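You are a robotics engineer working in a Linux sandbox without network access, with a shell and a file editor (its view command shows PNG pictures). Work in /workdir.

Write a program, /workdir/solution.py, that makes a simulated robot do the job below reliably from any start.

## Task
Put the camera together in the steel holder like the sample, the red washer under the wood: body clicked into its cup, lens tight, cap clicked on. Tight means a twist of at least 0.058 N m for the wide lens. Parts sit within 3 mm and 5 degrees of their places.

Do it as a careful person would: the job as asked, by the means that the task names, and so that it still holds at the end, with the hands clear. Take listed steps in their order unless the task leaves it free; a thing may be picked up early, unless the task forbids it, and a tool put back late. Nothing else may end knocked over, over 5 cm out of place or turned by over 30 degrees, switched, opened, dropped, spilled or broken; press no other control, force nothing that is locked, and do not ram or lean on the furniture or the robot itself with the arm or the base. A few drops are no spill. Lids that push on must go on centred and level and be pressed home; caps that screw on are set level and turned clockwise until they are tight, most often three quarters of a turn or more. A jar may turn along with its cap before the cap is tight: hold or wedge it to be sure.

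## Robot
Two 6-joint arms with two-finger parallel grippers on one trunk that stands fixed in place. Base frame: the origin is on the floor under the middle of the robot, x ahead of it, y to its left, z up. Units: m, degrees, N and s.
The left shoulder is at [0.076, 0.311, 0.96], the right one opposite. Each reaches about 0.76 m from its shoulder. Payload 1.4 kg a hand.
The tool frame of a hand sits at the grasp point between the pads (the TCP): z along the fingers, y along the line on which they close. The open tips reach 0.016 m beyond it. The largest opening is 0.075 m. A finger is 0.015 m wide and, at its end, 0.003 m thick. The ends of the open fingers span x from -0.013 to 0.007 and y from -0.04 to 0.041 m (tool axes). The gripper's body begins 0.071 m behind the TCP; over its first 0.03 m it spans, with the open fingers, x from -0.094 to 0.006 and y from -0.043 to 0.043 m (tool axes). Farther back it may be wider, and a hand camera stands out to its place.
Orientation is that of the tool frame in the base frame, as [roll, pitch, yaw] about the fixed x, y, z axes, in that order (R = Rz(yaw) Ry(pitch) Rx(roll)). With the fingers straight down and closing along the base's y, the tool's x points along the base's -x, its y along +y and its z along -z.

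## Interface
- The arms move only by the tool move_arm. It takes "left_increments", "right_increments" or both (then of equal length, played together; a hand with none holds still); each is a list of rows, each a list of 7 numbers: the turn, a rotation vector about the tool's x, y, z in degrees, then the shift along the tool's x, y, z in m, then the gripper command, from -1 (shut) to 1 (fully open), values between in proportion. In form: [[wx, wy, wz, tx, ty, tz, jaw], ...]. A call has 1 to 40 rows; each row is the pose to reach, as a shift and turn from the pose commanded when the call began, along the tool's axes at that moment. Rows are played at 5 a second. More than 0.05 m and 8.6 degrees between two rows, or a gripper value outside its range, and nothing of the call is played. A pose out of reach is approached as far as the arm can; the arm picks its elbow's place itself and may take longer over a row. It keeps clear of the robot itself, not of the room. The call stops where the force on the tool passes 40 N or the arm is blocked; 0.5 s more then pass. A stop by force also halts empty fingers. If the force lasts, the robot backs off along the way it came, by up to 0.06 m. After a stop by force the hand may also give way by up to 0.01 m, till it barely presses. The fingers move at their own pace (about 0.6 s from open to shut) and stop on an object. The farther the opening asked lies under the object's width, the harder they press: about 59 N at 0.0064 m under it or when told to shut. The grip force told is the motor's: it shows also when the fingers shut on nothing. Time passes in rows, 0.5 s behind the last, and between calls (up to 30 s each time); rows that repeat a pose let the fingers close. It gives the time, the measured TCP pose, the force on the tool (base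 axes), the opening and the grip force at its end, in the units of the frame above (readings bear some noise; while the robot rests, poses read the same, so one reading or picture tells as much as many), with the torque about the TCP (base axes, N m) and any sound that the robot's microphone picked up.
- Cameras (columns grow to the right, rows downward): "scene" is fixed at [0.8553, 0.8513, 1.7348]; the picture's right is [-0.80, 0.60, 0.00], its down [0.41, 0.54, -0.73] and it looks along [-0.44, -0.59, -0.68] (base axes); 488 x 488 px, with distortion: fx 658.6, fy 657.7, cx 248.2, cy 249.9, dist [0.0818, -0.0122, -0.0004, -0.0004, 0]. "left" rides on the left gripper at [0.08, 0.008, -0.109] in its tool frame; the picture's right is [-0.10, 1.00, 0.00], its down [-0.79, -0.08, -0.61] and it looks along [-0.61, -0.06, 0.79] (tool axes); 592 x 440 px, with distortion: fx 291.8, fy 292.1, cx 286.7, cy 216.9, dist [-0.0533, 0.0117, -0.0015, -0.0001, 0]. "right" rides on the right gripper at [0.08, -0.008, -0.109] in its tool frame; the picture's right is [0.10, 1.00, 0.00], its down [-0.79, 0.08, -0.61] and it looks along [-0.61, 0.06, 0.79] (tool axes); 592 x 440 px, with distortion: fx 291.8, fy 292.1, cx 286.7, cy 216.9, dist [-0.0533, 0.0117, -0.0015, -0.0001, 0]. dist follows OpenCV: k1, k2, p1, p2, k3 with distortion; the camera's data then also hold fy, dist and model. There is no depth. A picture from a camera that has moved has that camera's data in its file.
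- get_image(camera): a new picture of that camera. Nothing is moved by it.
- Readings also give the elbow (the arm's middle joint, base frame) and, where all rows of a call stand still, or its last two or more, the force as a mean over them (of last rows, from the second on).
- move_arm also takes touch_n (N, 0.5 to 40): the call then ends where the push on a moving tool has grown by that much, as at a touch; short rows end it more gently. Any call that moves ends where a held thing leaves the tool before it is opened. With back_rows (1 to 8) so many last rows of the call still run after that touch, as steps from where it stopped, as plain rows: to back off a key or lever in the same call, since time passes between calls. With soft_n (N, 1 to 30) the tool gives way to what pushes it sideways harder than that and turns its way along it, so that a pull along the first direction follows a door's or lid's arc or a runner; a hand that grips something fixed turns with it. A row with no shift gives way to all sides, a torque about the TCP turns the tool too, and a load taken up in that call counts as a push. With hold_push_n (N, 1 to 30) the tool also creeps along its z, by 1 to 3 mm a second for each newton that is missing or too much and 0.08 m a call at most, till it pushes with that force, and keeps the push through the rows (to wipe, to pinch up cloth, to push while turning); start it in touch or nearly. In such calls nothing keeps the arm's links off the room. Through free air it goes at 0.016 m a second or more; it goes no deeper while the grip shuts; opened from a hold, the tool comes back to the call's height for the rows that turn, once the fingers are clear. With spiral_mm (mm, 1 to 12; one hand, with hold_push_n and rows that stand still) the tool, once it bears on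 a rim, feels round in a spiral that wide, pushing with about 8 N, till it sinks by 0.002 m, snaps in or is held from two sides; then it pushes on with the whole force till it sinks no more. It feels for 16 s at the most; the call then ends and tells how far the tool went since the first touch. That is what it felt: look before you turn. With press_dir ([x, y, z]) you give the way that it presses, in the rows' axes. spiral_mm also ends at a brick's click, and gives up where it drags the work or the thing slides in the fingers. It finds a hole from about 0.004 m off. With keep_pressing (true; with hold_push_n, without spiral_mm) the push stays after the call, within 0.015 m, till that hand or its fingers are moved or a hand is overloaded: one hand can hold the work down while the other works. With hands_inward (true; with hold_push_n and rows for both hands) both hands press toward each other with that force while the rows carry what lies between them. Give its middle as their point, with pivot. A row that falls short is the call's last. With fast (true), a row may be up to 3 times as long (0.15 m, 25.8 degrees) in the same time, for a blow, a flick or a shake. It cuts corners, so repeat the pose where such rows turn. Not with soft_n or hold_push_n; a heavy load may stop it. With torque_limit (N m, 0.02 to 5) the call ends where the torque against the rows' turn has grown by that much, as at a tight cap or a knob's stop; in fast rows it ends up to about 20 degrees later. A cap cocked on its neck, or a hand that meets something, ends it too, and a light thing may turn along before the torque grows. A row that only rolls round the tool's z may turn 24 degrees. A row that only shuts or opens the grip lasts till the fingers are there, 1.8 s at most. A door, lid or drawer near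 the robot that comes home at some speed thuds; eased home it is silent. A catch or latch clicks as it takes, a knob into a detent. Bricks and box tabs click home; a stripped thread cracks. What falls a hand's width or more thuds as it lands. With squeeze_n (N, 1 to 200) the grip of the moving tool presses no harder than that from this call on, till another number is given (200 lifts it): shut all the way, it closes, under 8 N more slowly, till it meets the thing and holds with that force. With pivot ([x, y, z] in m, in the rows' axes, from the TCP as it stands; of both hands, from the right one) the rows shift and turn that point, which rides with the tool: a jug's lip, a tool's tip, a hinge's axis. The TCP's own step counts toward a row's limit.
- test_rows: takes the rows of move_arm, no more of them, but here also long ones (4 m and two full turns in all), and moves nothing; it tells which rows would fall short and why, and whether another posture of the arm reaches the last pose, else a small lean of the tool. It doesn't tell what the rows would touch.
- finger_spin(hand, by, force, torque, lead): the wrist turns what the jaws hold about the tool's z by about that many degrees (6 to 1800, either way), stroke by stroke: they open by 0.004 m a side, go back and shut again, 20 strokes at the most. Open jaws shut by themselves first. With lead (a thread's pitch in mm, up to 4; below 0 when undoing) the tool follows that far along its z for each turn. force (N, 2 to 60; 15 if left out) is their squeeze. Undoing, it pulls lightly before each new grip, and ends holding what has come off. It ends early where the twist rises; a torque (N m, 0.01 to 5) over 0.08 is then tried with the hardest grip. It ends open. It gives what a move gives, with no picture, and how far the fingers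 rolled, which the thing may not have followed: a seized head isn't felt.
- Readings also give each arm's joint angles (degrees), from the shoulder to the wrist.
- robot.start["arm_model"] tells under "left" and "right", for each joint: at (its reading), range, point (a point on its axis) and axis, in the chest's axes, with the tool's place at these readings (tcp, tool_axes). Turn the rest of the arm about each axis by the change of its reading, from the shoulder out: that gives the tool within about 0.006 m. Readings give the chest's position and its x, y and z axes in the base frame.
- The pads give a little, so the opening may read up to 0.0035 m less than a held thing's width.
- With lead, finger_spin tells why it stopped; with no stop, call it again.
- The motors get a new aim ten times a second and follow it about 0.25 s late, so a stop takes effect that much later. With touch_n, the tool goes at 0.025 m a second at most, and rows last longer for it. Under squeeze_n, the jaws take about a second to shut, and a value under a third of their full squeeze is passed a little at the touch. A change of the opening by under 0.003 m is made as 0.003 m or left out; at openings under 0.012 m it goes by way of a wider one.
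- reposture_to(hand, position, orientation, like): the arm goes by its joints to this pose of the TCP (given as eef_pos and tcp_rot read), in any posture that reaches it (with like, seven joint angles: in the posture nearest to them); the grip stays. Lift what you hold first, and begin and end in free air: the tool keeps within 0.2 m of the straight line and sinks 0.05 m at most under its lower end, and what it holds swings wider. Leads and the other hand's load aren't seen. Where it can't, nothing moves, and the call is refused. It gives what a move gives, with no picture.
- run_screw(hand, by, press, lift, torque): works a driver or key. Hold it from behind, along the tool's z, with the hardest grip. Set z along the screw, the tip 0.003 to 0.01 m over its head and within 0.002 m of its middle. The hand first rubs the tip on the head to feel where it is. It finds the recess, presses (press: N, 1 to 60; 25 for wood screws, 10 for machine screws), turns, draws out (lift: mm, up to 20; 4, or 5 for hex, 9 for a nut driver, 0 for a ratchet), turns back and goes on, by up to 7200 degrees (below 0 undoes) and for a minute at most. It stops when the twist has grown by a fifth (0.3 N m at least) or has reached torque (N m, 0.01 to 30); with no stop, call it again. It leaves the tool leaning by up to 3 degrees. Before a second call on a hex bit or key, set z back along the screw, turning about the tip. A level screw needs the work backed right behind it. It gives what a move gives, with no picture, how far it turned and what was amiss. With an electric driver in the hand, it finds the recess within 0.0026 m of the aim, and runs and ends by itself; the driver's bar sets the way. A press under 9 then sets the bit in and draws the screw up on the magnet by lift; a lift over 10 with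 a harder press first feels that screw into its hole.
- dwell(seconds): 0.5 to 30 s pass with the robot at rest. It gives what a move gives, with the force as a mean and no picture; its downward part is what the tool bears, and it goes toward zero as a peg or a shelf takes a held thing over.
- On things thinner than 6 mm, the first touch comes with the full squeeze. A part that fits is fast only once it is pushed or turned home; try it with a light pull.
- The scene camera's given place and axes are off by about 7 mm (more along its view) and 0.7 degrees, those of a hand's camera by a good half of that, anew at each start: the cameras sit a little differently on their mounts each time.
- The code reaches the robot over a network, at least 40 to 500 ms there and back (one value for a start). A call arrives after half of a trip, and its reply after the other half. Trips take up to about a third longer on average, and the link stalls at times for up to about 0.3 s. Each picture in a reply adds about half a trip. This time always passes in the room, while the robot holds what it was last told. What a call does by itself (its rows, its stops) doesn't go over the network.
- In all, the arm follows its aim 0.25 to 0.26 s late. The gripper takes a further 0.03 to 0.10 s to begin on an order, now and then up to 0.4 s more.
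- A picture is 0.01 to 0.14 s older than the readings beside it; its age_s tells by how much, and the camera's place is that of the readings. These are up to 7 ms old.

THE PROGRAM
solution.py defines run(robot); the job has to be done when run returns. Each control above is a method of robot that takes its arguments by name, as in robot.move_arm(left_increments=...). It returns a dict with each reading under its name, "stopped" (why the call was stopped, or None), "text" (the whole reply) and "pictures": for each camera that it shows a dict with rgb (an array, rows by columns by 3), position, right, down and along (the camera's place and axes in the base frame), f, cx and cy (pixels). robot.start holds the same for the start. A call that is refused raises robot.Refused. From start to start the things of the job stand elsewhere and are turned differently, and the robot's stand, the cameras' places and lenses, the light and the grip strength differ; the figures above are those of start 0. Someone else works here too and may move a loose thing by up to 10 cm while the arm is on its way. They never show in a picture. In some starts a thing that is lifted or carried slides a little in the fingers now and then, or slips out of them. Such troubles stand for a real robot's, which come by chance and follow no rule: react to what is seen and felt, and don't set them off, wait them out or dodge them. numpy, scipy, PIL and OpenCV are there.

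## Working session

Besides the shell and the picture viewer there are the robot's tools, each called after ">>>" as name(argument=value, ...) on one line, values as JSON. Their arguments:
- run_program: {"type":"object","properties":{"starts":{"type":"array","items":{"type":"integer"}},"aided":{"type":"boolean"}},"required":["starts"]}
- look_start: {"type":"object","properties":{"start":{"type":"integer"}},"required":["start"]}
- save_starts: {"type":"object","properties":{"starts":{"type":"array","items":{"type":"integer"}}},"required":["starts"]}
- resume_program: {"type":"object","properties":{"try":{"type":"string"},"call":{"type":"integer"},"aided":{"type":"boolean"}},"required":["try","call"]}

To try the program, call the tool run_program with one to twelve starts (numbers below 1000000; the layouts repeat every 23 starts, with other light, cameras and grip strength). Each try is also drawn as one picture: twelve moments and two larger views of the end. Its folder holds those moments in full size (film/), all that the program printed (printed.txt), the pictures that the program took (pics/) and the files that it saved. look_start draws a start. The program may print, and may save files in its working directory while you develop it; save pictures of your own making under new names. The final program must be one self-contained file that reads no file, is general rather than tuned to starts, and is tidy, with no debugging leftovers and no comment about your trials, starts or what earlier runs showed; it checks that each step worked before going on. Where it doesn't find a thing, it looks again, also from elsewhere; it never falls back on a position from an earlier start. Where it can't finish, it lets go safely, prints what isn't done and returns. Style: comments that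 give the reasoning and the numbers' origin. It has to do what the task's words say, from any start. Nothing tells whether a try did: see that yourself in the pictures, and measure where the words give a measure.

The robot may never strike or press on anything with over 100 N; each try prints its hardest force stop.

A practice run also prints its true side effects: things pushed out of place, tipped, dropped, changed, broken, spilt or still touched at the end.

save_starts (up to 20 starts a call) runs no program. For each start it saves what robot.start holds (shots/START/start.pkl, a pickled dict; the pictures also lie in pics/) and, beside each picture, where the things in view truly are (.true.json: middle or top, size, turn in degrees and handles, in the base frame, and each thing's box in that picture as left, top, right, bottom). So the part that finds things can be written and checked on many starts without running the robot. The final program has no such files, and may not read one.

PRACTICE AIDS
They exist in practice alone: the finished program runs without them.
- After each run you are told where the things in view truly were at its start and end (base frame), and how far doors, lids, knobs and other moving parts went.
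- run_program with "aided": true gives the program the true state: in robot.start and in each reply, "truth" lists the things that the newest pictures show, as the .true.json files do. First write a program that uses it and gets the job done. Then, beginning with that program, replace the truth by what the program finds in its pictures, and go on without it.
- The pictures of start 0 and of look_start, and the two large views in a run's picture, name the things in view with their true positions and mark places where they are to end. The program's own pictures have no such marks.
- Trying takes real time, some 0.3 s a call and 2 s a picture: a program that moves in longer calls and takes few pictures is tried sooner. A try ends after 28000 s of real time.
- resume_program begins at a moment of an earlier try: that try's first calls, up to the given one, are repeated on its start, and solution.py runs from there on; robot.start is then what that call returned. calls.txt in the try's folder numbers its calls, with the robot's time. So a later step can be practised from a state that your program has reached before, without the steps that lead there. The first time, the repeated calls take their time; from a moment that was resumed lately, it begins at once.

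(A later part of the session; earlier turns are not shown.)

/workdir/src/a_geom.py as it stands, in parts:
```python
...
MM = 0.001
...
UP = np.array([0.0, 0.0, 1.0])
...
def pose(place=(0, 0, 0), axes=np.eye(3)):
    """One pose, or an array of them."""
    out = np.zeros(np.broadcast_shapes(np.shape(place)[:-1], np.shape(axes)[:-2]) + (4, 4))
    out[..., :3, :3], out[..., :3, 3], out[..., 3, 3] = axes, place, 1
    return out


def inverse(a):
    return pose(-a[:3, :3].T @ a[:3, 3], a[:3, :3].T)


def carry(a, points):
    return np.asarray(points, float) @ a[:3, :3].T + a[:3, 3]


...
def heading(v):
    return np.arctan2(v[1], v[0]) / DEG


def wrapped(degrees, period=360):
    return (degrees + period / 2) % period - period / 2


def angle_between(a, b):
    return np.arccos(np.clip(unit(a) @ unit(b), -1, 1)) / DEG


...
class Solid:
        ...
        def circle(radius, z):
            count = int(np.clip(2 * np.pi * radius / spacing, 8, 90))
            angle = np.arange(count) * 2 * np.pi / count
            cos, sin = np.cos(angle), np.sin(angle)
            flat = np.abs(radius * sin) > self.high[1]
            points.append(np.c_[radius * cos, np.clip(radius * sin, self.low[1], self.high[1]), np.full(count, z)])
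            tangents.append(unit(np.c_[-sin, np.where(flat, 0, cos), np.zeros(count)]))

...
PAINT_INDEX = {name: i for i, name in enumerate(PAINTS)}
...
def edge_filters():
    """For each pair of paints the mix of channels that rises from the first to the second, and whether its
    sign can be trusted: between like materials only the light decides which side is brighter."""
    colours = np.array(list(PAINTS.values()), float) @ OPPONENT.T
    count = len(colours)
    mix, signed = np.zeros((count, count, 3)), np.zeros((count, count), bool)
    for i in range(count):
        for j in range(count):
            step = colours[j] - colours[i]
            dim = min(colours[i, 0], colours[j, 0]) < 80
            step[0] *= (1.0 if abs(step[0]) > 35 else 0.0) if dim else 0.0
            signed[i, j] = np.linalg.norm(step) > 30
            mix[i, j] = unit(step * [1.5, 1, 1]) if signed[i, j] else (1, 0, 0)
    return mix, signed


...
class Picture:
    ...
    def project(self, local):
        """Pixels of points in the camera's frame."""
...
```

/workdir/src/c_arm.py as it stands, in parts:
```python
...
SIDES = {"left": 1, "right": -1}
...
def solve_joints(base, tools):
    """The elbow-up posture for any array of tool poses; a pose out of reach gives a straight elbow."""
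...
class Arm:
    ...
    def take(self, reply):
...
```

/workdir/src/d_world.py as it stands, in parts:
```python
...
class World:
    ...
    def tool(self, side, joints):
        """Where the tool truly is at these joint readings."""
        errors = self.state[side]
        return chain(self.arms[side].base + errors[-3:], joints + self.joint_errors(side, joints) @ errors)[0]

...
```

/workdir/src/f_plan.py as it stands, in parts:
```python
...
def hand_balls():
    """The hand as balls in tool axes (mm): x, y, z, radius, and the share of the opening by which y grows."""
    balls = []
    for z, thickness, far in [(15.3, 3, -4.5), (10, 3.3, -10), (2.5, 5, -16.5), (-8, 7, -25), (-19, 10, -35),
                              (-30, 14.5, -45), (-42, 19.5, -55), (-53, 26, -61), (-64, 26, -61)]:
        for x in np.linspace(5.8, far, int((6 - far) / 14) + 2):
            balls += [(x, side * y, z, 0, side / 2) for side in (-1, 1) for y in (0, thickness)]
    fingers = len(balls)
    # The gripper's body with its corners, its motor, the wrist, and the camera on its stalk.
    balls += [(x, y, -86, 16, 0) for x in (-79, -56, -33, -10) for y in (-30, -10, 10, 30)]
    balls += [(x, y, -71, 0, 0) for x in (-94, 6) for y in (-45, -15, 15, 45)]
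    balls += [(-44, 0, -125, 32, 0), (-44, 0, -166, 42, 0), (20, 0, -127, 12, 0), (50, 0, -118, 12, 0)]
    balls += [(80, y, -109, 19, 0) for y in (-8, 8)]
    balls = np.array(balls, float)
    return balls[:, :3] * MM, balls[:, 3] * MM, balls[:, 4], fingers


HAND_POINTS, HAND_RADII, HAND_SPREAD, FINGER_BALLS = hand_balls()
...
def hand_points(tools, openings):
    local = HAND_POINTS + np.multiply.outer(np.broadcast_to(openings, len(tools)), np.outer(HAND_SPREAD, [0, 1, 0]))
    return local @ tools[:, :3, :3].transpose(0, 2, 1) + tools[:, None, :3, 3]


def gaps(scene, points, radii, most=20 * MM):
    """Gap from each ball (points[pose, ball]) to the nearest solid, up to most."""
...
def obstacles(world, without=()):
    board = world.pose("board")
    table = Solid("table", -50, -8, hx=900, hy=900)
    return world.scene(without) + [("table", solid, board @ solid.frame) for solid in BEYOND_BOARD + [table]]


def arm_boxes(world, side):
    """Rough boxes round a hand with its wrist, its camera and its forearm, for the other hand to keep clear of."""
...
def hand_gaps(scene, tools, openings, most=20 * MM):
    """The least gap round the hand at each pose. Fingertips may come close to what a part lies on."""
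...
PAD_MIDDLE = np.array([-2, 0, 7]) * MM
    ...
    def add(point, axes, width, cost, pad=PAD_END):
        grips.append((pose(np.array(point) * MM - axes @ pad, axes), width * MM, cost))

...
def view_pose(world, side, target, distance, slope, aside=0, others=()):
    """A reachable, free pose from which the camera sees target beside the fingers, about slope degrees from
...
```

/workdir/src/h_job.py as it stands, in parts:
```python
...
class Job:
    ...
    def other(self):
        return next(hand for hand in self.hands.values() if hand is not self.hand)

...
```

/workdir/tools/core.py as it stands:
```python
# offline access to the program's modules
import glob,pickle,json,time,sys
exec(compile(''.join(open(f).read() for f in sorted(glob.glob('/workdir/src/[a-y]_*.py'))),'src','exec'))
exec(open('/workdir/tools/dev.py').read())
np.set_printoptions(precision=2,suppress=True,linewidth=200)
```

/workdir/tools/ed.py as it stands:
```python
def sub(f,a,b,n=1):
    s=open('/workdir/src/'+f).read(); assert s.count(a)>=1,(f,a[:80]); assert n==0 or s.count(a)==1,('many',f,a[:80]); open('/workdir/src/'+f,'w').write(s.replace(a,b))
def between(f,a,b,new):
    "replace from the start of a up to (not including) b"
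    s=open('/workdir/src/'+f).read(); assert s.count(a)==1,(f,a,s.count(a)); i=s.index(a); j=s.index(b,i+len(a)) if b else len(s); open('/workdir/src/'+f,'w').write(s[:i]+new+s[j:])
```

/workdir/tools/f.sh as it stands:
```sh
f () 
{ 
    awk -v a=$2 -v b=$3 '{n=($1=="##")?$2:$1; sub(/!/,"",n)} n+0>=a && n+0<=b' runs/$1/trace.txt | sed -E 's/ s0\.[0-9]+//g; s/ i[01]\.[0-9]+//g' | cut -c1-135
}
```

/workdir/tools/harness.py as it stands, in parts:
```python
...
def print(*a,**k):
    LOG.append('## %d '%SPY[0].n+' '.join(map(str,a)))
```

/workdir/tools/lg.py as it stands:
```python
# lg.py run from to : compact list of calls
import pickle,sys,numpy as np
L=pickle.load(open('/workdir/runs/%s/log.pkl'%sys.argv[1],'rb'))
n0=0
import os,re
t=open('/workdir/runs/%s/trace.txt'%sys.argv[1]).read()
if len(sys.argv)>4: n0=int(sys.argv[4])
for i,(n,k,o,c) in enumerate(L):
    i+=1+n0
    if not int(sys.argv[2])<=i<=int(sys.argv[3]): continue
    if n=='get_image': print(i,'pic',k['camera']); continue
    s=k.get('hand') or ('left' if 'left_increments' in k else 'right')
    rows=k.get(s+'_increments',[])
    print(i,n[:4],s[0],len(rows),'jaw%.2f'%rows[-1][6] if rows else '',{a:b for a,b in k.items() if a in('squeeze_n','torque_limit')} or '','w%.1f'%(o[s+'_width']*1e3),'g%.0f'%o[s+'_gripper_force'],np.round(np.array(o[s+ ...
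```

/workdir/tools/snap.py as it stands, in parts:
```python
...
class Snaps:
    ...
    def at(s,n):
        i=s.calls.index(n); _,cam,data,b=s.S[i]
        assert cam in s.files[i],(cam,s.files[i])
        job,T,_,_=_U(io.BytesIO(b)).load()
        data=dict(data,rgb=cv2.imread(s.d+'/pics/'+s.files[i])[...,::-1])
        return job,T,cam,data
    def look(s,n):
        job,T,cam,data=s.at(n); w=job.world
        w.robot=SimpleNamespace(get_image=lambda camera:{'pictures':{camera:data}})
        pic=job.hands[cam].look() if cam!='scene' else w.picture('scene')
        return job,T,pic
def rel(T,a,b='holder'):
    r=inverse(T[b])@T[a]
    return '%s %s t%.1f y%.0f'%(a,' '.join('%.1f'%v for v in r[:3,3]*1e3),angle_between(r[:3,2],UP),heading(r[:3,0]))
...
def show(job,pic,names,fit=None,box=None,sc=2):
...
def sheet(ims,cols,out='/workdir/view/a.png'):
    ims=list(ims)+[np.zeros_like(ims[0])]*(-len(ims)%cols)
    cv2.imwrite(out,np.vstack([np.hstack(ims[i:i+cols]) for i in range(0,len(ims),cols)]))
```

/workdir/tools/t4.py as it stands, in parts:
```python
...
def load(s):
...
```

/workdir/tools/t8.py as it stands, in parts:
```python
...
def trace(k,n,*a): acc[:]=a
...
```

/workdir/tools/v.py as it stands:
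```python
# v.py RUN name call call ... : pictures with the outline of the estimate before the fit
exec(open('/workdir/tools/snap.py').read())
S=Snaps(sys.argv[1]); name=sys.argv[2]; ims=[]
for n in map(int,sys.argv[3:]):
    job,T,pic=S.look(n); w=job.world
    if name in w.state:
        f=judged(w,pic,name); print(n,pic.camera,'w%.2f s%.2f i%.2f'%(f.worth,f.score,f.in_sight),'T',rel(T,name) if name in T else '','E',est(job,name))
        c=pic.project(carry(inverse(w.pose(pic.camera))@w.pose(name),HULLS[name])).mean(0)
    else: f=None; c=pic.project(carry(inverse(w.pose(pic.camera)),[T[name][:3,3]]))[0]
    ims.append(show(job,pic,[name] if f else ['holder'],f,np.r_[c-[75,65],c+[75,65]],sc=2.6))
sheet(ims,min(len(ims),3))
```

```bash
cd /workdir; export OMP_NUM_THREADS=1; . tools/f.sh; grep -E 'plate' runs/031_start7/trace.txt | cut -c1-120 | grep -v '^[0-9]* gate' | head -40
```

```text
479 plan plate right final c2.9 w46 take(h37 l49) put(h52 l50)
483 take plate [w1.56 s0.72 i0.94] T: -20.0 210.0 7.0 t0 y-90 E: -21.0 209.6 7.0 t0 y-0
485 take plate [w1.38 s0.74 i0.92] T: -20.0 210.0 7.0 t0 y-90 E: -20.5 211.3 6.9 t0 y-0
487 take plate [w1.11 s0.63 i0.93] T: -20.0 210.0 7.0 t0 y-90 E: -20.4 211.3 6.9 t1 y-0
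490 held plate [w1.17 s0.68] [w1.09 s0.70] T: -22.0 210.0 29.0 t1 y-90 E: -22.9 211.0 29.8 t1 y38
495 held plate [w2.05 s0.72] [w1.77 s0.72] [w2.02 s0.68] T: 0.0 -1.0 111.0 t1 y-76 E: 2.1 1.4 111.3 t1 y52
503 held plate [w1.99 s0.73] [w1.75 s0.72] [w2.04 s0.68] T: -1.0 -3.0 110.0 t0 y-77 E: 0.3 -1.1 109.5 t1 y52
511 held plate [w1.51 s0.71] [w1.48 s0.71] [w1.82 s0.61] T: -2.0 -3.0 107.0 t0 y-76 E: -0.2 -0.8 107.2 t1 y51
516 held plate [w1.76 s0.68] [w1.49 s0.70] [w1.85 s0.63] T: 1.0 0.0 109.0 t0 y-82 E: 1.7 0.7 108.7 t1 y51
521 held plate [w1.74 s0.70] [w1.51 s0.71] [w1.91 s0.66] T: 0.0 0.0 109.0 t1 y-82 E: 0.8 1.6 108.2 t1 y51
527 held plate [w1.46 s0.71] [w1.41 s0.71] [w1.76 s0.65] T: -1.0 -2.0 107.0 t0 y-81 E: 0.1 -0.3 107.2 t3 y49
530 held plate [w1.79 s0.68] [w1.46 s0.71] [w1.53 s0.62] T: -2.0 -2.0 104.0 t0 y-81 E: -0.4 -0.1 104.1 t2 y50
533 held plate [w1.76 s0.70] [w1.47 s0.70] [w1.53 s0.64] T: -1.0 -1.0 104.0 t0 y-81 E: 0.1 0.4 104.0 t2 y50
536 held plate [w1.90 s0.70] [w1.62 s0.70] [w1.88 s0.67] T: -2.0 -1.0 110.0 t0 y-81 E: 0.2 -0.4 110.0 t2 y50
544 held plate [w1.85 s0.69] [w1.64 s0.69] [w1.92 s0.61] T: -2.0 -1.0 108.0 t0 y-81 E: -1.0 -0.1 106.9 t0 y51
549 held plate [w1.84 s0.72] [w1.59 s0.72] [w1.82 s0.68] T: 0.0 -1.0 109.0 t1 y-81 E: 1.5 0.5 108.3 t1 y51
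552 held plate [w1.76 s0.70] [w1.57 s0.70] [w1.81 s0.68] T: -1.0 -1.0 108.0 t1 y-81 E: 0.4 -0.6 107.9 t2 y50
560 held plate [w1.85 s0.71] [w1.65 s0.71] [w1.82 s0.68] T: 1.0 -1.0 110.0 t1 y-81 E: 1.9 0.1 109.0 t2 y50
565 held plate [w1.74 s0.69] [w1.49 s0.69] [w1.84 s0.60] T: -1.0 -1.0 108.0 t1 y-81 E: 0.3 0.2 106.5 t1 y50
568 held plate [w1.92 s0.69] [w1.62 s0.70] [w1.79 s0.65] T: -2.0 -1.0 104.0 t0 y-81 E: -0.7 0.3 103.2 t0 y50
571 held plate [w1.85 s0.71] [w1.59 s0.71] [w1.68 s0.64] T: -2.0 -1.0 104.0 t0 y-81 E: -0.2 0.8 103.1 t1 y50
574 held plate [w1.88 s0.73] [w1.68 s0.74] [w1.85 s0.71] T: -1.0 -1.0 111.0 t1 y-81 E: 0.7 0.7 110.0 t1 y50
579 held plate [w1.78 s0.70] [w1.58 s0.70] [w1.79 s0.68] T: 0.0 -1.0 108.0 t1 y-82 E: 0.6 -1.0 107.6 t1 y48
587 held plate [w1.82 s0.71] [w1.62 s0.71] [w1.94 s0.67] T: -1.0 0.0 107.0 t1 y-83 E: -0.2 0.5 106.2 t0 y46
590 held plate [w1.84 s0.70] [w1.61 s0.70] [w1.81 s0.68] T: 0.0 0.0 109.0 t1 y-82 E: 1.9 0.2 107.8 t1 y47
593 held plate [w1.99 s0.71] [w1.69 s0.71] [w2.00 s0.65] T: -1.0 0.0 103.0 t0 y-82 E: 0.9 0.6 101.2 t2 y48
597 inspect plate [w1.59] [-0.   0.3 -0.9  0.   0.  -0. ] T: 0.0 1.0 92.0 t0 y-82 E: 0.2 0.6 91.7 t0 y1
END plate 0.0 -1.0 92.0 t0 y-94
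```

```bash
cd /workdir; export OMP_NUM_THREADS=1; python3 tools/v.py 031_start7 plate 494 495 511 529 530 568
```

```text
494 right camera w1.12 s0.72 i0.91 T plate 0.0 -1.0 111.0 t1.0 y-76 E plate 0.6 -0.6 112.0 t0.1 y52
495 left camera w0.90 s0.54 i0.63 T plate 0.0 -1.0 111.0 t1.0 y-76 E plate 0.7 -0.4 111.9 t0.2 y52
511 left camera w0.36 s0.19 i0.60 T plate -2.0 -3.0 107.0 t0.0 y-76 E plate -0.2 -0.7 107.6 t0.8 y53
529 right camera w1.14 s0.64 i0.92 T plate -2.0 -2.0 104.0 t0.0 y-81 E plate -0.8 -0.4 104.0 t2.8 y49
530 left camera w0.72 s0.51 i0.58 T plate -2.0 -2.0 104.0 t0.0 y-81 E plate -0.9 -0.4 104.1 t2.8 y49
568 left camera w0.88 s0.57 i0.59 T plate -2.0 -1.0 104.0 t0.0 y-81 E plate -1.1 -0.2 103.1 t0.8 y50
```

View /workdir/view/a.png

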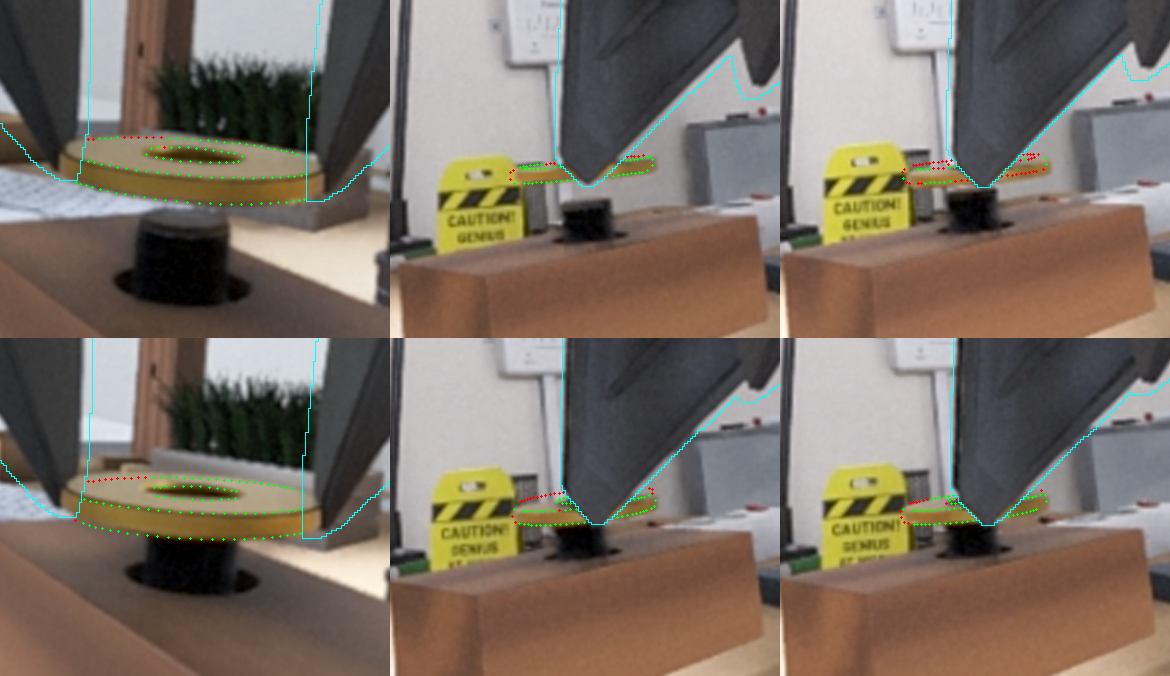

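```bash
cd /workdir; export OMP_NUM_THREADS=1; python3 tools/t8.py plate 031_start7 -v; cp src/a_geom.py /tmp/a_geom.bak; python3 - <<'E'
exec(open('/workdir/tools/ed.py').read())
sub('a_geom.py','''            signed[i, j] = np.linalg.norm(step) > 30
''','''            signed[i, j] = np.linalg.norm(step) > 30
            # Red alone lacks green, which tells its edges from those of wood behind it.
            step[:2] *= PAINT_INDEX["red"] not in (i, j)
''')
E
R=$(cd runs; ls -d 03[01]_start*); python3 tools/t8.py washer $R
```

```text
   495 [2.  2.4 0.3] 2.04 1.78 1.97
   503 [ 1.3  1.8 -0.5] 1.98 1.73 2.04
   511 [1.8 2.2 0.2] 1.49 1.49 1.81
   516 [ 0.7  0.8 -0.4] 1.75 1.49 1.86
   521 [ 0.8  1.9 -1. ] 1.74 1.49 1.89
   527 [1.  1.9 0.2] 1.36 1.43 1.75
   530 [1.5 2.  0.1] 1.77 1.44 1.52
   533 [ 1.3  1.9 -0.1] 1.73 1.46 1.52
   536 [2.1 1.2 0.2] 1.81 1.51 1.86
   544 [ 1.6  1.9 -0.4] 1.66 1.40 1.46
   549 [ 1.3  1.4 -0.4] 1.55 1.46 1.64
   552 [2.2 1.7 0.5] 1.57 1.46 1.26
   560 [ 1.1  1.6 -0.9] 1.44 1.44 1.61
   565 [ 2.3  2.5 -0.1] 1.24 1.31 1.21
   568 [ 7.   9.3 -1.4] 1.59 1.47 1.32
   571 [ 7.7 10.2 -1.5] 1.59 1.40 1.38
   574 [ 7.4 10.2 -1.4] 1.60 1.39 0.91
   579 [ 7.   9.6 -1. ] 1.62 1.39 0.99
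   587 [ 6.9  9.6 -1.1] 1.45 1.31 1.21
   590 [ 8.   9.7 -1.8] 1.62 1.39 0.75
   593 [ 7.9  9.7 -1.9] 1.53 1.40 1.31
031_start7 21 mean [ 3.5  4.5 -0.6] sd [2.8 3.8 0.7] max 10.2
plate 21 rms [4.48, 5.84, 0.92]
030_start18 14 mean [-0.  -0.6  0.4] sd [0.3 0.4 0.2] max 1.2
030_start2 7 mean [-0.2  0.2  0.5] sd [0.3 0.3 0.2] max 0.8
030_start8 7 mean [-0.3 -0.9  0.4] sd [0.4 0.4 0.2] max 1.5
031_start21 12 mean [-1.  -0.9 -0.3] sd [0.5 0.8 0.5] max 2.1
031_start4 7 mean [-0.8 -0.2  0.1] sd [0.4 0.4 0.5] max 1.3
031_start6 7 mean [-0.6  0.2  0.5] sd [0.2 0.3 0.3] max 0.9
031_start7 32 mean [ 1.4  0.6 -0.9] sd [2.  1.2 1.2] max 5.0
washer 86 rms [1.59, 1.04, 1.0]
```

```bash
cd /workdir; export OMP_NUM_THREADS=1; cp /tmp/a_geom.bak src/a_geom.py; cat > /tmp/a.py <<'E'
exec(open('/workdir/tools/snap.py').read())
import glob
for d in sorted(glob.glob('/workdir/runs/03[01]_start*')):
    S=Snaps(d.split('/')[-1]); tr=[l.split() for l in open(S.d+'/trace.txt')]; seen=set()
    for l in tr:
        if len(l)>2 and l[1]=='watch':
            n=min([c for c in S.calls if c>int(l[0])] or [0])
            if not n: continue
            job,T,cam,data=S.at(n); w=job.world; name=job.hand.held
            if name not in('washer','plate','wood') or name in seen: continue
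            seen.add(name); other=job.other(); out=''
            for slope,dist in((72,.22),(60,.22),(50,.22)):
                target=carry(w.pose('holder'),85*MM*UP)
                sight=heading(target-w.pose(job.hand.side+' camera')[:3,3]); aside=wrapped(sight+90-heading(target-other.arm.base),180)
                t=view_pose(w,other.side,target,dist,slope,aside,arm_boxes(w,job.hand.side))
                if t is None: out+=' | None'; continue
                r=target-(t@w.state[other.side+' camera'])[:3,3]
                out+=' | s%.0f d%.0f x%.0f'%(angle_between(r,-UP),np.linalg.norm(r)*1e3,abs(wrapped(heading(r)-sight)))
            print(d[-7:],name,job.hand.side[0],out)
E
python3 /tmp/a.py
```

```text
start18 washer r  | s70 d286 x91 | s65 d286 x91 | s65 d286 x91
start18 wood r  | s75 d286 x90 | s65 d286 x100 | s65 d286 x100
start18 plate l  | s79 d253 x95 | s64 d286 x95 | s59 d286 x95
_start2 washer l  | s79 d253 x92 | s64 d286 x92 | s64 d286 x92
_start2 wood l  | s79 d253 x97 | s64 d286 x97 | s59 d286 x97
_start2 plate l  | s79 d253 x97 | s64 d286 x97 | s59 d286 x97
_start8 washer r  | s79 d253 x98 | s64 d286 x98 | s59 d286 x98
_start8 wood r  | s79 d286 x106 | s74 d286 x106 | s59 d330 x116
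_start8 plate r  | s79 d253 x92 | s64 d286 x93 | s64 d286 x93
start21 washer r  | s79 d253 x96 | s64 d286 x97 | s64 d286 x97
start21 wood l  | s50 d330 x58 | s50 d330 x58 | s50 d330 x58
start21 plate l  | s75 d286 x92 | s70 d286 x92 | s65 d286 x92
_start4 washer r  | s79 d253 x90 | s69 d286 x91 | s69 d286 x91
_start4 wood l  | s75 d253 x61 | s70 d253 x61 | s70 d253 x61
_start4 plate r  | s79 d253 x90 | s69 d286 x90 | s69 d286 x90
_start6 washer l  | s79 d253 x99 | s69 d286 x89 | s64 d286 x89
_start6 wood r  | s79 d286 x108 | s60 d330 x108 | s55 d330 x98
_start6 plate l  | s79 d253 x98 | s69 d286 x88 | s64 d286 x88
_start7 washer r  | s80 d253 x98 | s65 d286 x98 | s60 d286 x98
_start7 wood r  | s80 d253 x92 | s65 d286 x102 | s65 d286 x102
_start7 plate r  | s80 d253 x95 | s65 d286 x96 | s60 d286 x96
```

```bash
cd /workdir; . tools/f.sh; f 031_start21 240 330 | cut -c1-120; cat > /tmp/a.py <<'E'
exec(open('/workdir/tools/snap.py').read())
np.set_printoptions(precision=1,suppress=True,linewidth=200)
import glob
for d in sorted(glob.glob('/workdir/runs/03[01]_start*')):
    S=Snaps(d.split('/')[-1]); m=np.zeros(2)
    for n in S.calls[::6]:
        w=S.at(n)[0].world
        m=np.maximum(m,[abs(w.state[s][2]) for s in SIDES])
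    print(d[-11:],'max |elbow offset|',m)
E
python3 /tmp/a.py
```

```text
242 inspect washer [w1.64] [ 0.   0.2 -0.9  0.   0.  -0. ] T: 0.0 1.0 53.0 t0 y-112 E: -0.4 0.7 53.1 t0 y0
242 plan wood right relay c9.3 w50 take(h105 l40) put(h90 l50)
247 take wood [w1.41] T: -102.0 81.0 -0.5 t0 y15 E: -102.0 82.3 0.2 t0 y15
249 take wood [w1.41] T: -102.0 81.0 -0.5 t0 y15 E: -101.5 82.1 0.3 t0 y15
251 take wood [w1.34] T: -102.0 81.0 -0.5 t0 y15 E: -101.5 82.1 0.3 t0 y15
## 255 wood: the fingers didn't close on the wood
258 plan wood right relay c9.3 w50 take(h105 l40) put(h90 l50)
260 take wood [w1.40] T: -101.0 86.0 -0.5 t0 y17 E: -101.7 82.3 0.2 t0 y15
262 take wood [w1.38] T: -101.0 86.0 -0.5 t0 y17 E: -100.8 85.2 0.3 t1 y16
264 take wood [w1.37] T: -102.0 85.0 -0.5 t0 y17 E: -100.6 85.4 0.3 t2 y16
270 held wood [w1.63] [w1.53] T: -100.0 87.0 26.5 t0 y16 E: -99.4 87.9 26.5 t0 y16
## 270 wood: the wood has slid in the fingers
272 plan wood right relay c17.3 w50 take(h108 l39) put(h89 l51)
275 held wood [w1.64] [w1.55] T: -136.2 71.3 76.7 t89 y144 E: -121.2 79.2 77.9 t90 y180
277 held wood [w1.58] [w1.48] T: -118.8 41.5 55.0 t90 y-131 E: -119.4 78.3 56.5 t90 y179
281 plan wood right final c1.5 w35 take(h0 l80) put(h-10 l90)
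284 take wood [w0.47] T: -114.8 43.4 118.9 t117 y87 E: -118.9 78.6 55.3 t90 y180
## 284 wood: the wood isn't where it was
289 plan wood right relay c8.6 w50 take(h2 l40) put(h105 l50)
291 take wood [w1.44] T: -143.0 57.0 34.5 t180 y92 E: -142.3 57.2 0.3 t0 y92
293 take wood [w1.36] T: -143.0 57.0 34.5 t180 y92 E: -142.4 57.1 0.2 t0 y92
295 take wood [w1.22] T: -143.0 57.0 34.5 t180 y92 E: -142.6 57.5 0.3 t0 y92
298 held wood [w1.51] [w1.41] T: -143.0 57.0 59.5 t180 y92 E: -142.7 57.7 25.2 t1 y92
301 held wood [w1.57] [w1.47] T: -120.6 41.8 82.3 t91 y68 E: -118.2 75.4 80.5 t89 y15
303 held wood [w1.42] [w1.31] T: -138.4 55.0 58.0 t90 y155 E: -125.7 77.8 57.6 t89 y15
307 plan wood right final c1.5 w35 take(h15 l80) put(h-10 l90)
310 take wood [w0.02] T: -96.4 56.8 148.7 t147 y106 E: -121.1 77.3 55.1 t90 y15
## 310 wood: the wood isn't where it was
315 plan wood right relay c8.6 w50 take(h12 l50) put(h105 l40)
317 take wood [w-0.15] T: -116.0 123.0 34.5 t180 y105 E: -87.1 79.7 0.1 t1 y102
## 317 wood: the wood isn't where it was
322 plan wood right relay c8.6 w50 take(h15 l50) put(h105 l40)
324 take wood [w1.58] T: -116.0 123.0 34.5 t180 y105 E: -114.8 123.0 0.2 t0 y105
326 take wood [w1.59] T: -116.0 123.0 34.5 t180 y105 E: -114.2 122.6 0.5 t0 y105
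328 take wood [w1.61] T: -116.0 123.0 34.5 t180 y105 E: -115.1 123.0 0.3 t0 y104
030_start18 max |elbow offset| [0.3 4.2]
/030_start2 max |elbow offset| [0.5 3.7]
/030_start4 max |elbow offset| [3.  0.8]
/030_start8 max |elbow offset| [2.6 0.3]
031_start21 max |elbow offset| [3.4 0.3]
/031_start4 max |elbow offset| [1.8 0.8]
/031_start6 max |elbow offset| [0.3 2.1]
/031_start7 max |elbow offset| [5.5 0.5]
```

```bash
cd /workdir; export OMP_NUM_THREADS=1; python3 tools/lg.py 031_start21 248 271 | grep -v pic; cat > /tmp/a.py <<'E'
exec(open('/workdir/tools/snap.py').read())
np.set_printoptions(precision=1,suppress=True,linewidth=200)
S=Snaps('031_start21'); ims=[]
for n in (251,264):
    job,T,pic=S.look(n); w=job.world
    t=w.pose('right'); b=inverse(t)@w.pose('wood')
    print(n,'pad on wood',carry(inverse(b),PAD_MIDDLE)*1e3, w.state['right'][:6],w.state['right'][-3:]*1e3)
    ims.append(show(job,pic,['board','holder','wood'],None,[60,0,530,440],sc=1.2))
sheet(ims,2)
E
python3 /tmp/a.py
```

```text
248 move r 15 jaw0.71  w63.5 g0 [506.7  54.1 828.8] [24.3, 71.4, 0.0, 42.3, 58.2, 50.6, 102.3] 
250 move r 19 jaw0.71  w62.9 g0 [508.3  56.5 829. ] [24.4, 71.4, 0.0, 42.5, 57.3, 50.3, 103.7] 
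252 move r 31 jaw0.71  w63.2 g0 [507.6  59.3 828.4] [24.7, 72.4, 0.0, 40.6, 58.2, 50.2, 102.7] 
253 move r 31 jaw0.71  w63.2 g0 [507.1  60.1 828.2] [24.8, 73.5, 0.0, 38.3, 59.9, 50.1, 101.9] 
254 move r 30 jaw0.71  w63.5 g0 [505.5  65.1 822.3] [25.3, 70.7, 0.0, 46.0, 51.9, 50.0, 102.7] 
255 move r 2 jaw-1.00 {'squeeze_n': 50} w0.0 g38 [500.2  66.1 809.8] [25.3, 71.5, 0.0, 48.0, 49.6, 48.4, 103.0] 
256 move r 2 jaw-1.00  w0.0 g38 [500.3  66.1 809.9] [25.3, 71.5, 0.0, 48.0, 49.6, 48.4, 103.0] 
257 move r 2 jaw-0.81  w5.8 g0 [500.9  66.3 810.3] [25.3, 71.5, 0.0, 48.1, 49.4, 48.3, 103.1] 
258 move r 14 jaw-0.81  w6.1 g0 [501.7  58.9 850.9] [24.4, 67.2, 0.0, 47.5, 54.7, 47.6, 101.8] 
259 move r 9 jaw0.71  w64.1 g0 [500.2  53.6 825.8] [24.4, 71.6, 0.0, 42.9, 59.0, 49.6, 101.9] 
261 move r 14 jaw0.71  w64.1 g0 [496.2  60.6 799.7] [25.3, 79.2, 0.0, 32.7, 64.5, 50.4, 101.1] 
263 move r 11 jaw0.71  w63.8 g0 [496.2  62.  793.1] [25.5, 80.9, 0.0, 30.7, 65.1, 50.4, 101.8] 
265 move r 13 jaw0.71  w63.8 g0 [496.   61.7 792.6] [25.5, 81.5, 0.0, 29.6, 65.9, 50.5, 101.6] 
266 move r 13 jaw0.71  w63.8 g0 [495.5  61.7 791.7] [25.5, 81.6, 0.0, 29.6, 66.0, 50.6, 101.3] 
267 move r 13 jaw0.71  w63.8 g0 [495.2  62.9 792.5] [25.7, 82.5, 0.0, 27.4, 67.4, 50.7, 101.5] 
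268 move r 2 jaw-1.00 {'squeeze_n': 50} w49.6 g56 [501.5  65.5 791.7] [25.6, 82.6, 0.0, 27.6, 64.7, 50.5, 101.2] 
269 move r 14 jaw-1.00  w49.6 g55 [502.4  65.6 818.4] [25.5, 80.3, 0.0, 26.3, 68.1, 50.5, 101.0] 
271 move r 2 jaw-1.00  w49.6 g55 [502.4  65.6 818.5] [25.5, 80.3, 0.0, 26.3, 68.1, 50.5, 101.0] 
251 pad on wood [ 8.6 14.4 64. ] [-0.2  0.3  0.1 -1.5 -0.1  0.6] [-3.9  0.8  2.3]
264 pad on wood [-6.  20.9 26.4] [-0.2  0.4  0.1 -1.5 -0.1  0.6] [-4.   0.8  2.5]
```

View /workdir/view/a.png

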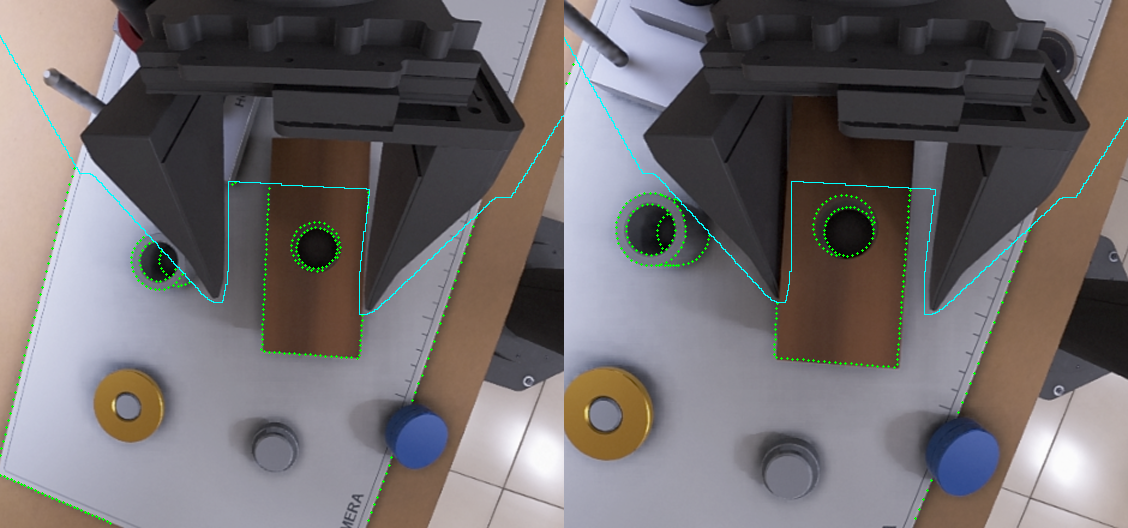

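```bash
cd /workdir; export OMP_NUM_THREADS=1; cat > /tmp/a.py <<'E'
exec(open('/workdir/tools/snap.py').read())
np.set_printoptions(precision=1,suppress=True,linewidth=200)
L=pickle.load(open('/workdir/runs/031_start21/log.pkl','rb'))
S=Snaps('031_start21'); job,T,cam,data=S.at(251); w=job.world; a=w.arms['right']
for i in list(range(243,256))+[259,261,263]:
    n,k,o,c=L[i-1]
    if n!='move_arm' or 'right_increments' not in k: continue
    a.take(o)
    cmd=L[i][3]['right']
    t=w.pose('right'); pts=hand_points(t[None],a.width); sc=obstacles(w,['wood'])
    g=[(gaps([e],pts,HAND_RADII,40*MM).min()*1e3,e[0],int(gaps([e],pts,HAND_RADII,40*MM).argmin())) for e in sc]; g.sort()
    print(i,'cmd-q',solve_joints(a.base,cmd)-a.joints,o['right_wrist_force'],o['right_wrist_torque'],[(round(x),nm,(HAND_POINTS[j]*1e3).round().tolist()) for x,nm,j in g[:2]])
H=w.pose('holder')
for k in T: print(k,rel(T,k))
E
python3 /tmp/a.py; ls runs/031_start21/film
```

```text
245 cmd-q [ 0.1 -0.3 -0.2  0.3  0.  -0.2] [-0.1, 0.4, -1.2] [-0.05, -0.07, -0.03] [(40, 'board', [6.0, 0.0, 15.0]), (40, 'board', [6.0, 0.0, 15.0])]
246 cmd-q [-0.1  0.7  0.2  0.2  0.3 -0. ] [-2.8, -0.7, 0.5] [-0.01, 0.0, -0.02] [(16, 'washer', [-94.0, 45.0, -71.0]), (17, 'holder', [-94.0, 45.0, -71.0])]
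248 cmd-q [ 0.4  2.2  1.3 -2.5  0.3 -0.2] [-0.9, -1.7, 7.5] [-0.74, -0.49, -0.52] [(12, 'washer', [-94.0, 45.0, -71.0]), (13, 'holder', [-94.0, 45.0, -71.0])]
250 cmd-q [ 0.8  4.4  1.2 -4.1  0.1  0.7] [-7.7, -5.3, 12.7] [-1.26, -0.89, -1.05] [(11, 'washer', [-94.0, 45.0, -71.0]), (12, 'holder', [-94.0, 45.0, -71.0])]
252 cmd-q [ 0.6  3.9  1.9 -3.4 -0.   0.2] [-7.0, -4.3, 12.4] [-1.23, -0.88, -0.9] [(9, 'washer', [-94.0, 45.0, -71.0]), (12, 'holder', [-94.0, 45.0, -71.0])]
253 cmd-q [ 0.6  3.8  2.3 -3.6  0.  -0. ] [-10.6, -6.7, 12.0] [-1.15, -0.88, -0.89] [(8, 'washer', [-94.0, 45.0, -71.0]), (12, 'holder', [-94.0, 45.0, -71.0])]
254 cmd-q [ 0.1  3.1  1.9 -1.3 -0.1 -0.6] [-5.4, -2.4, 9.9] [-0.99, -0.79, -0.66] [(6, 'washer', [-94.0, 45.0, -71.0]), (7, 'holder', [-94.0, 45.0, -71.0])]
255 cmd-q [ 0.1  2.3 -0.1  1.  -1.7 -0.4] [-4.6, -2.7, 4.2] [0.02, -0.09, 0.02] [(6, 'holder', [-94.0, 45.0, -71.0]), (12, 'washer', [-79.0, 30.0, -86.0])]
259 cmd-q [-0.   0.1  0.2 -0.4 -0.6 -0. ] [-0.8, 0.4, 0.6] [0.04, 0.0, -0.03] [(11, 'holder', [-94.0, 45.0, -71.0]), (14, 'washer', [-94.0, 45.0, -71.0])]
261 cmd-q [-0.1 -0.4  0.4 -1.6 -0.3 -0.1] [-7.3, -3.3, 1.1] [0.03, 0.0, -0.07] [(7, 'holder', [-79.0, 30.0, -86.0]), (12, 'washer', [-79.0, 30.0, -86.0])]
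263 cmd-q [ 0.   0.8  0.1 -2.8 -0.6  0.2] [6.6, 1.7, 1.2] [-0.46, -0.21, -0.54] [(7, 'holder', [-79.0, 30.0, -86.0]), (9, 'holder', [-94.0, 45.0, -71.0])]
cup cup 1.0 1.0 12.0 t0.0 y-169
washer washer 2.0 1.0 53.0 t0.0 y-114
wood wood -102.0 81.0 -0.5 t0.0 y15
plate plate -20.0 210.0 7.0 t0.0 y-90
body body 1.0 1.0 25.6 t0.0 y90
lens lens -159.0 -23.0 -0.3 t0.0 y127
cap cap -191.6 171.0 -1.6 t20.0 y-10
board board -60.0 0.0 0.0 t0.0 y0
holder holder 0.0 0.0 0.0 t0.0 y0
sample sample -12.0 -190.0 0.0 t0.0 y0
00_0s.png
01_56s.png
02_103s.png
03_151s.png
04_266s.png
05_409s.png
06_641s.png
07_840s.png
08_1037s.png
09_1214s.png
10_1496s.png
11_1676s.png
```

```bash
cd /workdir; export OMP_NUM_THREADS=1; cat > /tmp/a.py <<'E'
exec(open('/workdir/tools/snap.py').read())
ims=[]
for run,n in (('031_start7',449),('031_start7',495),('031_start7',28),('031_start4',None)):
    S=Snaps(run)
    if n is None:
        tr=[l.split() for l in open(S.d+'/trace.txt')]
        n=[int(l[0]) for l in tr if len(l)>2 and l[1]=='gate' and l[2]=='wood'][0]
    job,T,pic=S.look(n); w=job.world; h=job.hand
    pts=carry(inverse(w.pose(pic.camera)),hand_points(h.pose()[None],h.arm.width)[0]); px=pic.project(pts)
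    sc=1.6
    im=cv2.resize((255*(pic.rgb[...,::-1]/255.)**0.6).astype(np.uint8),None,fx=sc,fy=sc,interpolation=cv2.INTER_CUBIC)
    for p,l,r in zip(px,pts,HAND_RADII):
        cv2.circle(im,tuple(int(v) for v in p*sc),max(1,int(r*292/l[2]*sc)),(0,255,0) if r else (0,0,255),1 if r else -1)
    im=im[::-1,::-1]; ims.append(np.ascontiguousarray(im[:520,200:900]))
sheet(ims,2)
E
python3 /tmp/a.py
```

```text
(no output)
```

View /workdir/view/a.png

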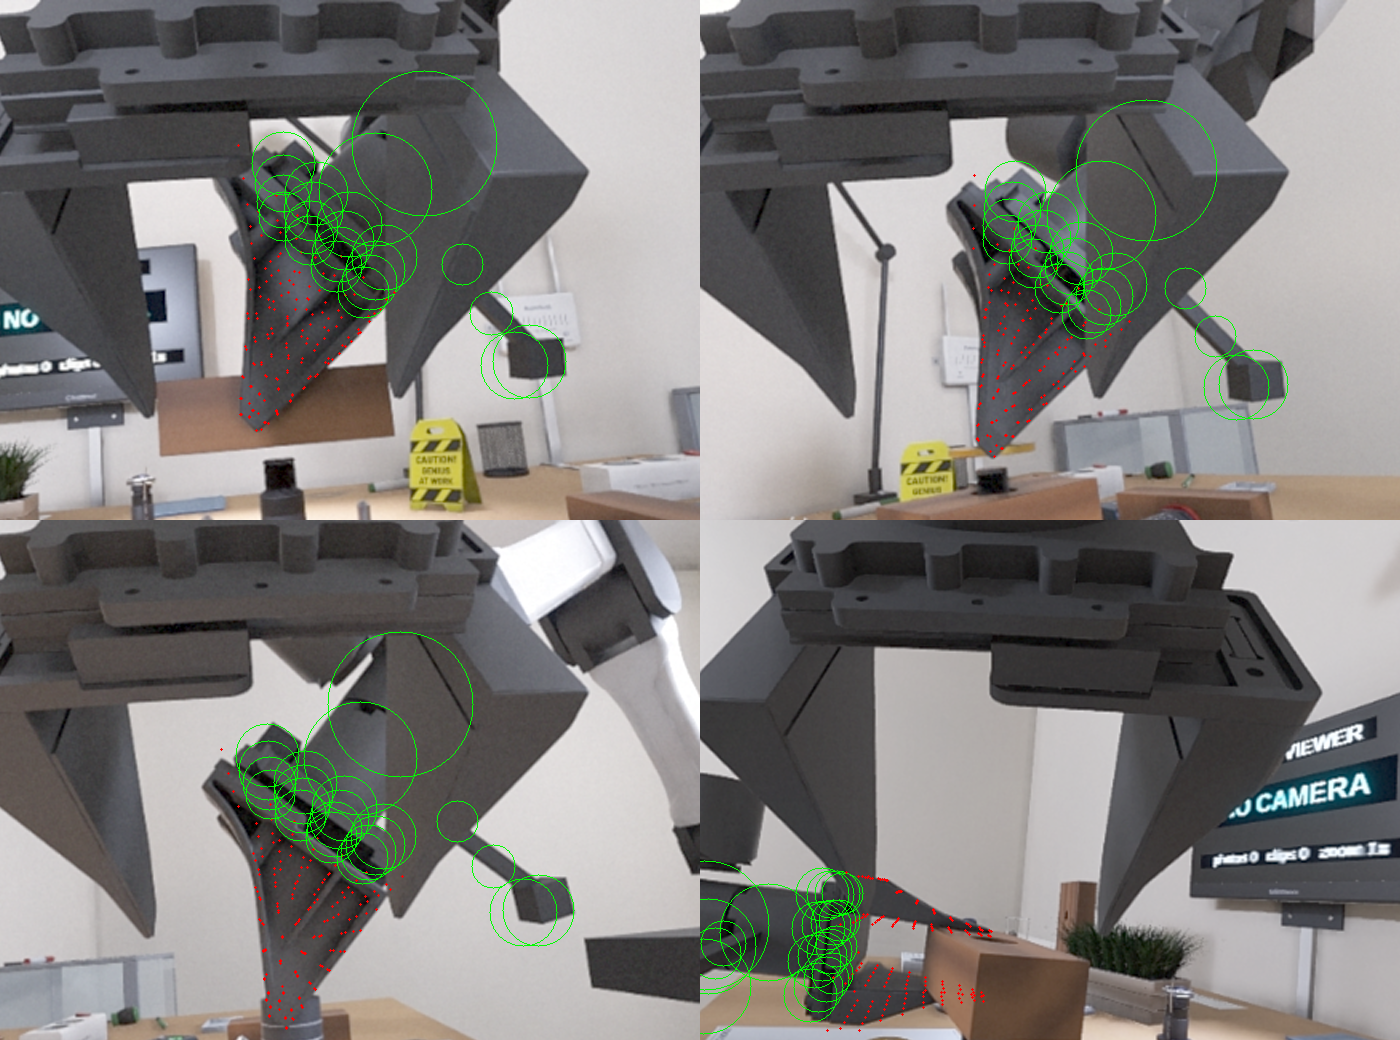

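```bash
cd /workdir; export OMP_NUM_THREADS=1; python3 - <<'E'
exec(open('/workdir/tools/ed.py').read())
sub('f_plan.py','''(-42, 19.5, -55), (-53, 26, -61), (-64, 26, -61)]:''','''(-42, 19.5, -59), (-53, 26, -78), (-61, 26, -95)]:''')
E
cat tools/t4.py /tmp/t4s.sh; cat > /tmp/a.py <<'E'
exec(open('/workdir/tools/snap.py').read())
np.set_printoptions(precision=0,suppress=True,linewidth=220)
S=Snaps('031_start21')
L=pickle.load(open('/workdir/runs/031_start21/log.pkl','rb'))
job,T,cam,data=S.at(284); w=job.world; h=job.hand; a=h.arm
goal=a.joints.copy(); print(goal)
a.take(L[279][2]); print(a.joints,a.width,[ (i+1,L[i][0],L[i][2].get('right_width')) for i in range(277,284)])
start,share=a.joints,np.linspace(0,1,50)
scene=obstacles(w)
for lift in (0,4,9,16,27):
    across=np.clip((share-0.1)/0.8,0,1) if lift else share
    way=start+np.outer(across,goal-start); way[:,1]-=lift*np.sin(np.clip(np.minimum(share,1-share)/0.25,0,1)*np.pi/2)
    tools=np.array([w.tool('right',j) for j in way]); print(lift,hand_gaps(scene,tools,a.width)*1e3)
E
python3 /tmp/a.py; python3 tools/lg.py 031_start21 276 284
```

```text
exec(open('tools/core.py').read())
class R: pass
def load(s):
    st=pickle.load(open(f'shots/{s}/start.pkl','rb')); T={}
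    for f in glob.glob(f'shots/{s}/pics/*.true.json'):
        d=json.load(open(f)); T.update(true_poses(d if isinstance(d,list) else d.get('things',d)))
    if 'board' not in T:
        k='holder' if 'holder' in T else 'sample'
        T['board']=shifted(T[k],[-FIXTURES[k][0]*MM,-FIXTURES[k][1]*MM,0])
    for n,a in FIXTURES.items(): T.setdefault(n,shifted(T['board'],[a[0]*MM,a[1]*MM,0]))
    for n,a in POSTS.items(): T.setdefault(n,shifted(T['board'],[a[0]*MM,a[1]*MM,.007]))
    return st,T
def descr(T): 
    z=T[:3,2]; return 'h%+4.0f l%3.0f'%(heading(z),angle_between(z,-UP))
if __name__=='__main__':
  for s in map(int,sys.argv[1:]):
    st,T=load(s); r=R(); r.start=st
    arms={a:Arm(r,a) for a in SIDES}; w=World(r,arms)
    for n in T: w.put(n,None,T[n],spread_of(1,1))
    print('==',s,T['holder'][:2,3])
    for n in SEATS:
        if n not in T: print('  no',n); w.put(n,'holder',seat(n),spread_of(1,1),True); continue
        o='  %-6s'%n; t=time.time()
        for hop in range(3):
            m=plan_move(w,n)
            if m is None: o+=' NONE'; break
            o+=' | %s c%.1f w%.0f z%.0f take %s put %s'%(m.side[0],m.cost,m.width*1e3,carry(m.grip,PAD_END)[2]*1e3,descr(m.take),descr(m.put))
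            if m.final: break
            w.put(n,None,m.put@inverse(m.grip),spread_of(1,1))
        if m is None or hop or m.cost>4 or '-v' in sys.argv[0]: print(o,'%.1fs'%(time.time()-t))
        w.put(n,'holder',seat(n),spread_of(1,1),True)
export OMP_NUM_THREADS=1; cd /workdir; (python3 tools/t4.py 0 1 2 3 4 5 6 7 8 9 10 11 > /tmp/o1 2>&1 &  python3 tools/t4.py 12 13 14 15 16 17 18 19 20 21 22 > /tmp/o2 2>&1; wait)
cat /tmp/o1 /tmp/o2 | grep -v '  no ' | grep -v '^  cap' | awk '/^==/{printf "\n%s:",$2; next} {n=split($0,a,"|"); printf " %s",$1; for(i=2;i<=n;i++){split(a[i],b," "); printf " %s%s%s",b[1],b[2],b[4]}; if($0~/NONE/) printf " NONE"; printf " %s;",$NF}'
[ 52.  37. 118. -47. -50. -13.]
[25. 46. 83. 24. 44. 54.] 0.0577 [(278, 'move_arm', 0.0496), (279, 'move_arm', 0.0577), (280, 'move_arm', 0.0577), (281, 'get_image', None), (282, 'move_arm', 0.0499), (283, 'move_arm', 0.0499), (284, 'get_image', None)]
0 [  3.   2.   0.  -1.  -3.  -4.  -6.  -7.  -9. -10. -11. -12. -14. -14. -15. -14. -14. -15. -13. -12. -12. -12. -12. -10.  -8.  -7.  -6.  -6.  -6.  -4.  -4.  -2.  -1.  -3.  -3.  -2.  -1.  -3.  -1.  -1.   0.   1.   3.
   4.   6.   7.  10.  11.  10.  10.]
4 [  3.   2.   1.  -0.  -1.  -2.  -5.  -7. -10. -12. -14. -16. -16. -17. -15. -17. -15. -16. -17. -14. -13. -13. -13. -10.  -8.  -6.  -5.  -4.  -3.  -1.   1.   4.   7.   9.  10.  11.  13.  16.  18.  20.  20.  20.  20.
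  20.  20.  20.  18.  14.  11.  10.]
9 [ 3.  0. -2. -4. -6. -5. -2.  2.  4.  7.  8.  8.  8.  6.  5.  5.  4.  4.  5.  7.  9. 11. 13. 16. 18. 20. 20. 20. 20. 20. 20. 20. 20. 20. 20. 20. 20. 20. 20. 20. 20. 20. 20. 20. 20. 20. 20. 20. 15. 10.]
16 [ 3. -1. -5.  0. 16. 20. 20. 20. 20. 20. 20. 20. 20. 20. 20. 20. 20. 20. 20. 20. 20. 20. 20. 20. 20. 20. 20. 20. 20. 20. 20. 20. 20. 20. 20. 20. 20. 20. 20. 20. 20. 20. 20. 20. 20. 20. 20. 20. 20. 10.]
27 [ 3. -4.  7. 20. 20. 20. 20. 20. 20. 20. 20. 20. 20. 20. 20. 20. 20. 20. 20. 20. 20. 20. 20. 20. 20. 20. 20. 20. 20. 20. 20. 20. 20. 20. 20. 20. 20. 20. 20. 20. 20. 20. 20. 20. 20. 20. 20. 20. 20. 10.]
276 move r 12 jaw-1.00  w49.6 g55 [487.8   5.  796.9] [25.7, 50.0, 0.0, 84.0, 18.4, 46.4, -52.3] 
277 pic right
278 move r 10 jaw-1.00  w49.6 g55 [486.    7.5 797.6] [26.1, 50.0, 0.0, 83.6, 19.0, 46.6, -52.4] 
279 move r 2 jaw0.54  w57.7 g0 [488.7   8.5 798.4] [26.1, 50.0, 0.0, 83.7, 18.1, 46.6, -52.2] 
280 move r 14 jaw0.54  w57.7 g0 [488.4  -3.  832.6] [24.8, 45.5, 0.0, 83.0, 24.4, 46.2, -53.7] 
281 pic right
282 move r 28 jaw0.31  w49.9 g8 [ 507.5   24.4 1069.9] [38.9, 13.7, 0.0, 101.4, -11.6, 94.8, -19.0] 
283 move r 28 jaw0.31  w49.9 g8 [465.7  20.2 875.5] [51.8, 36.8, 0.0, 118.0, -46.5, 139.9, 12.8] 
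284 pic right
```

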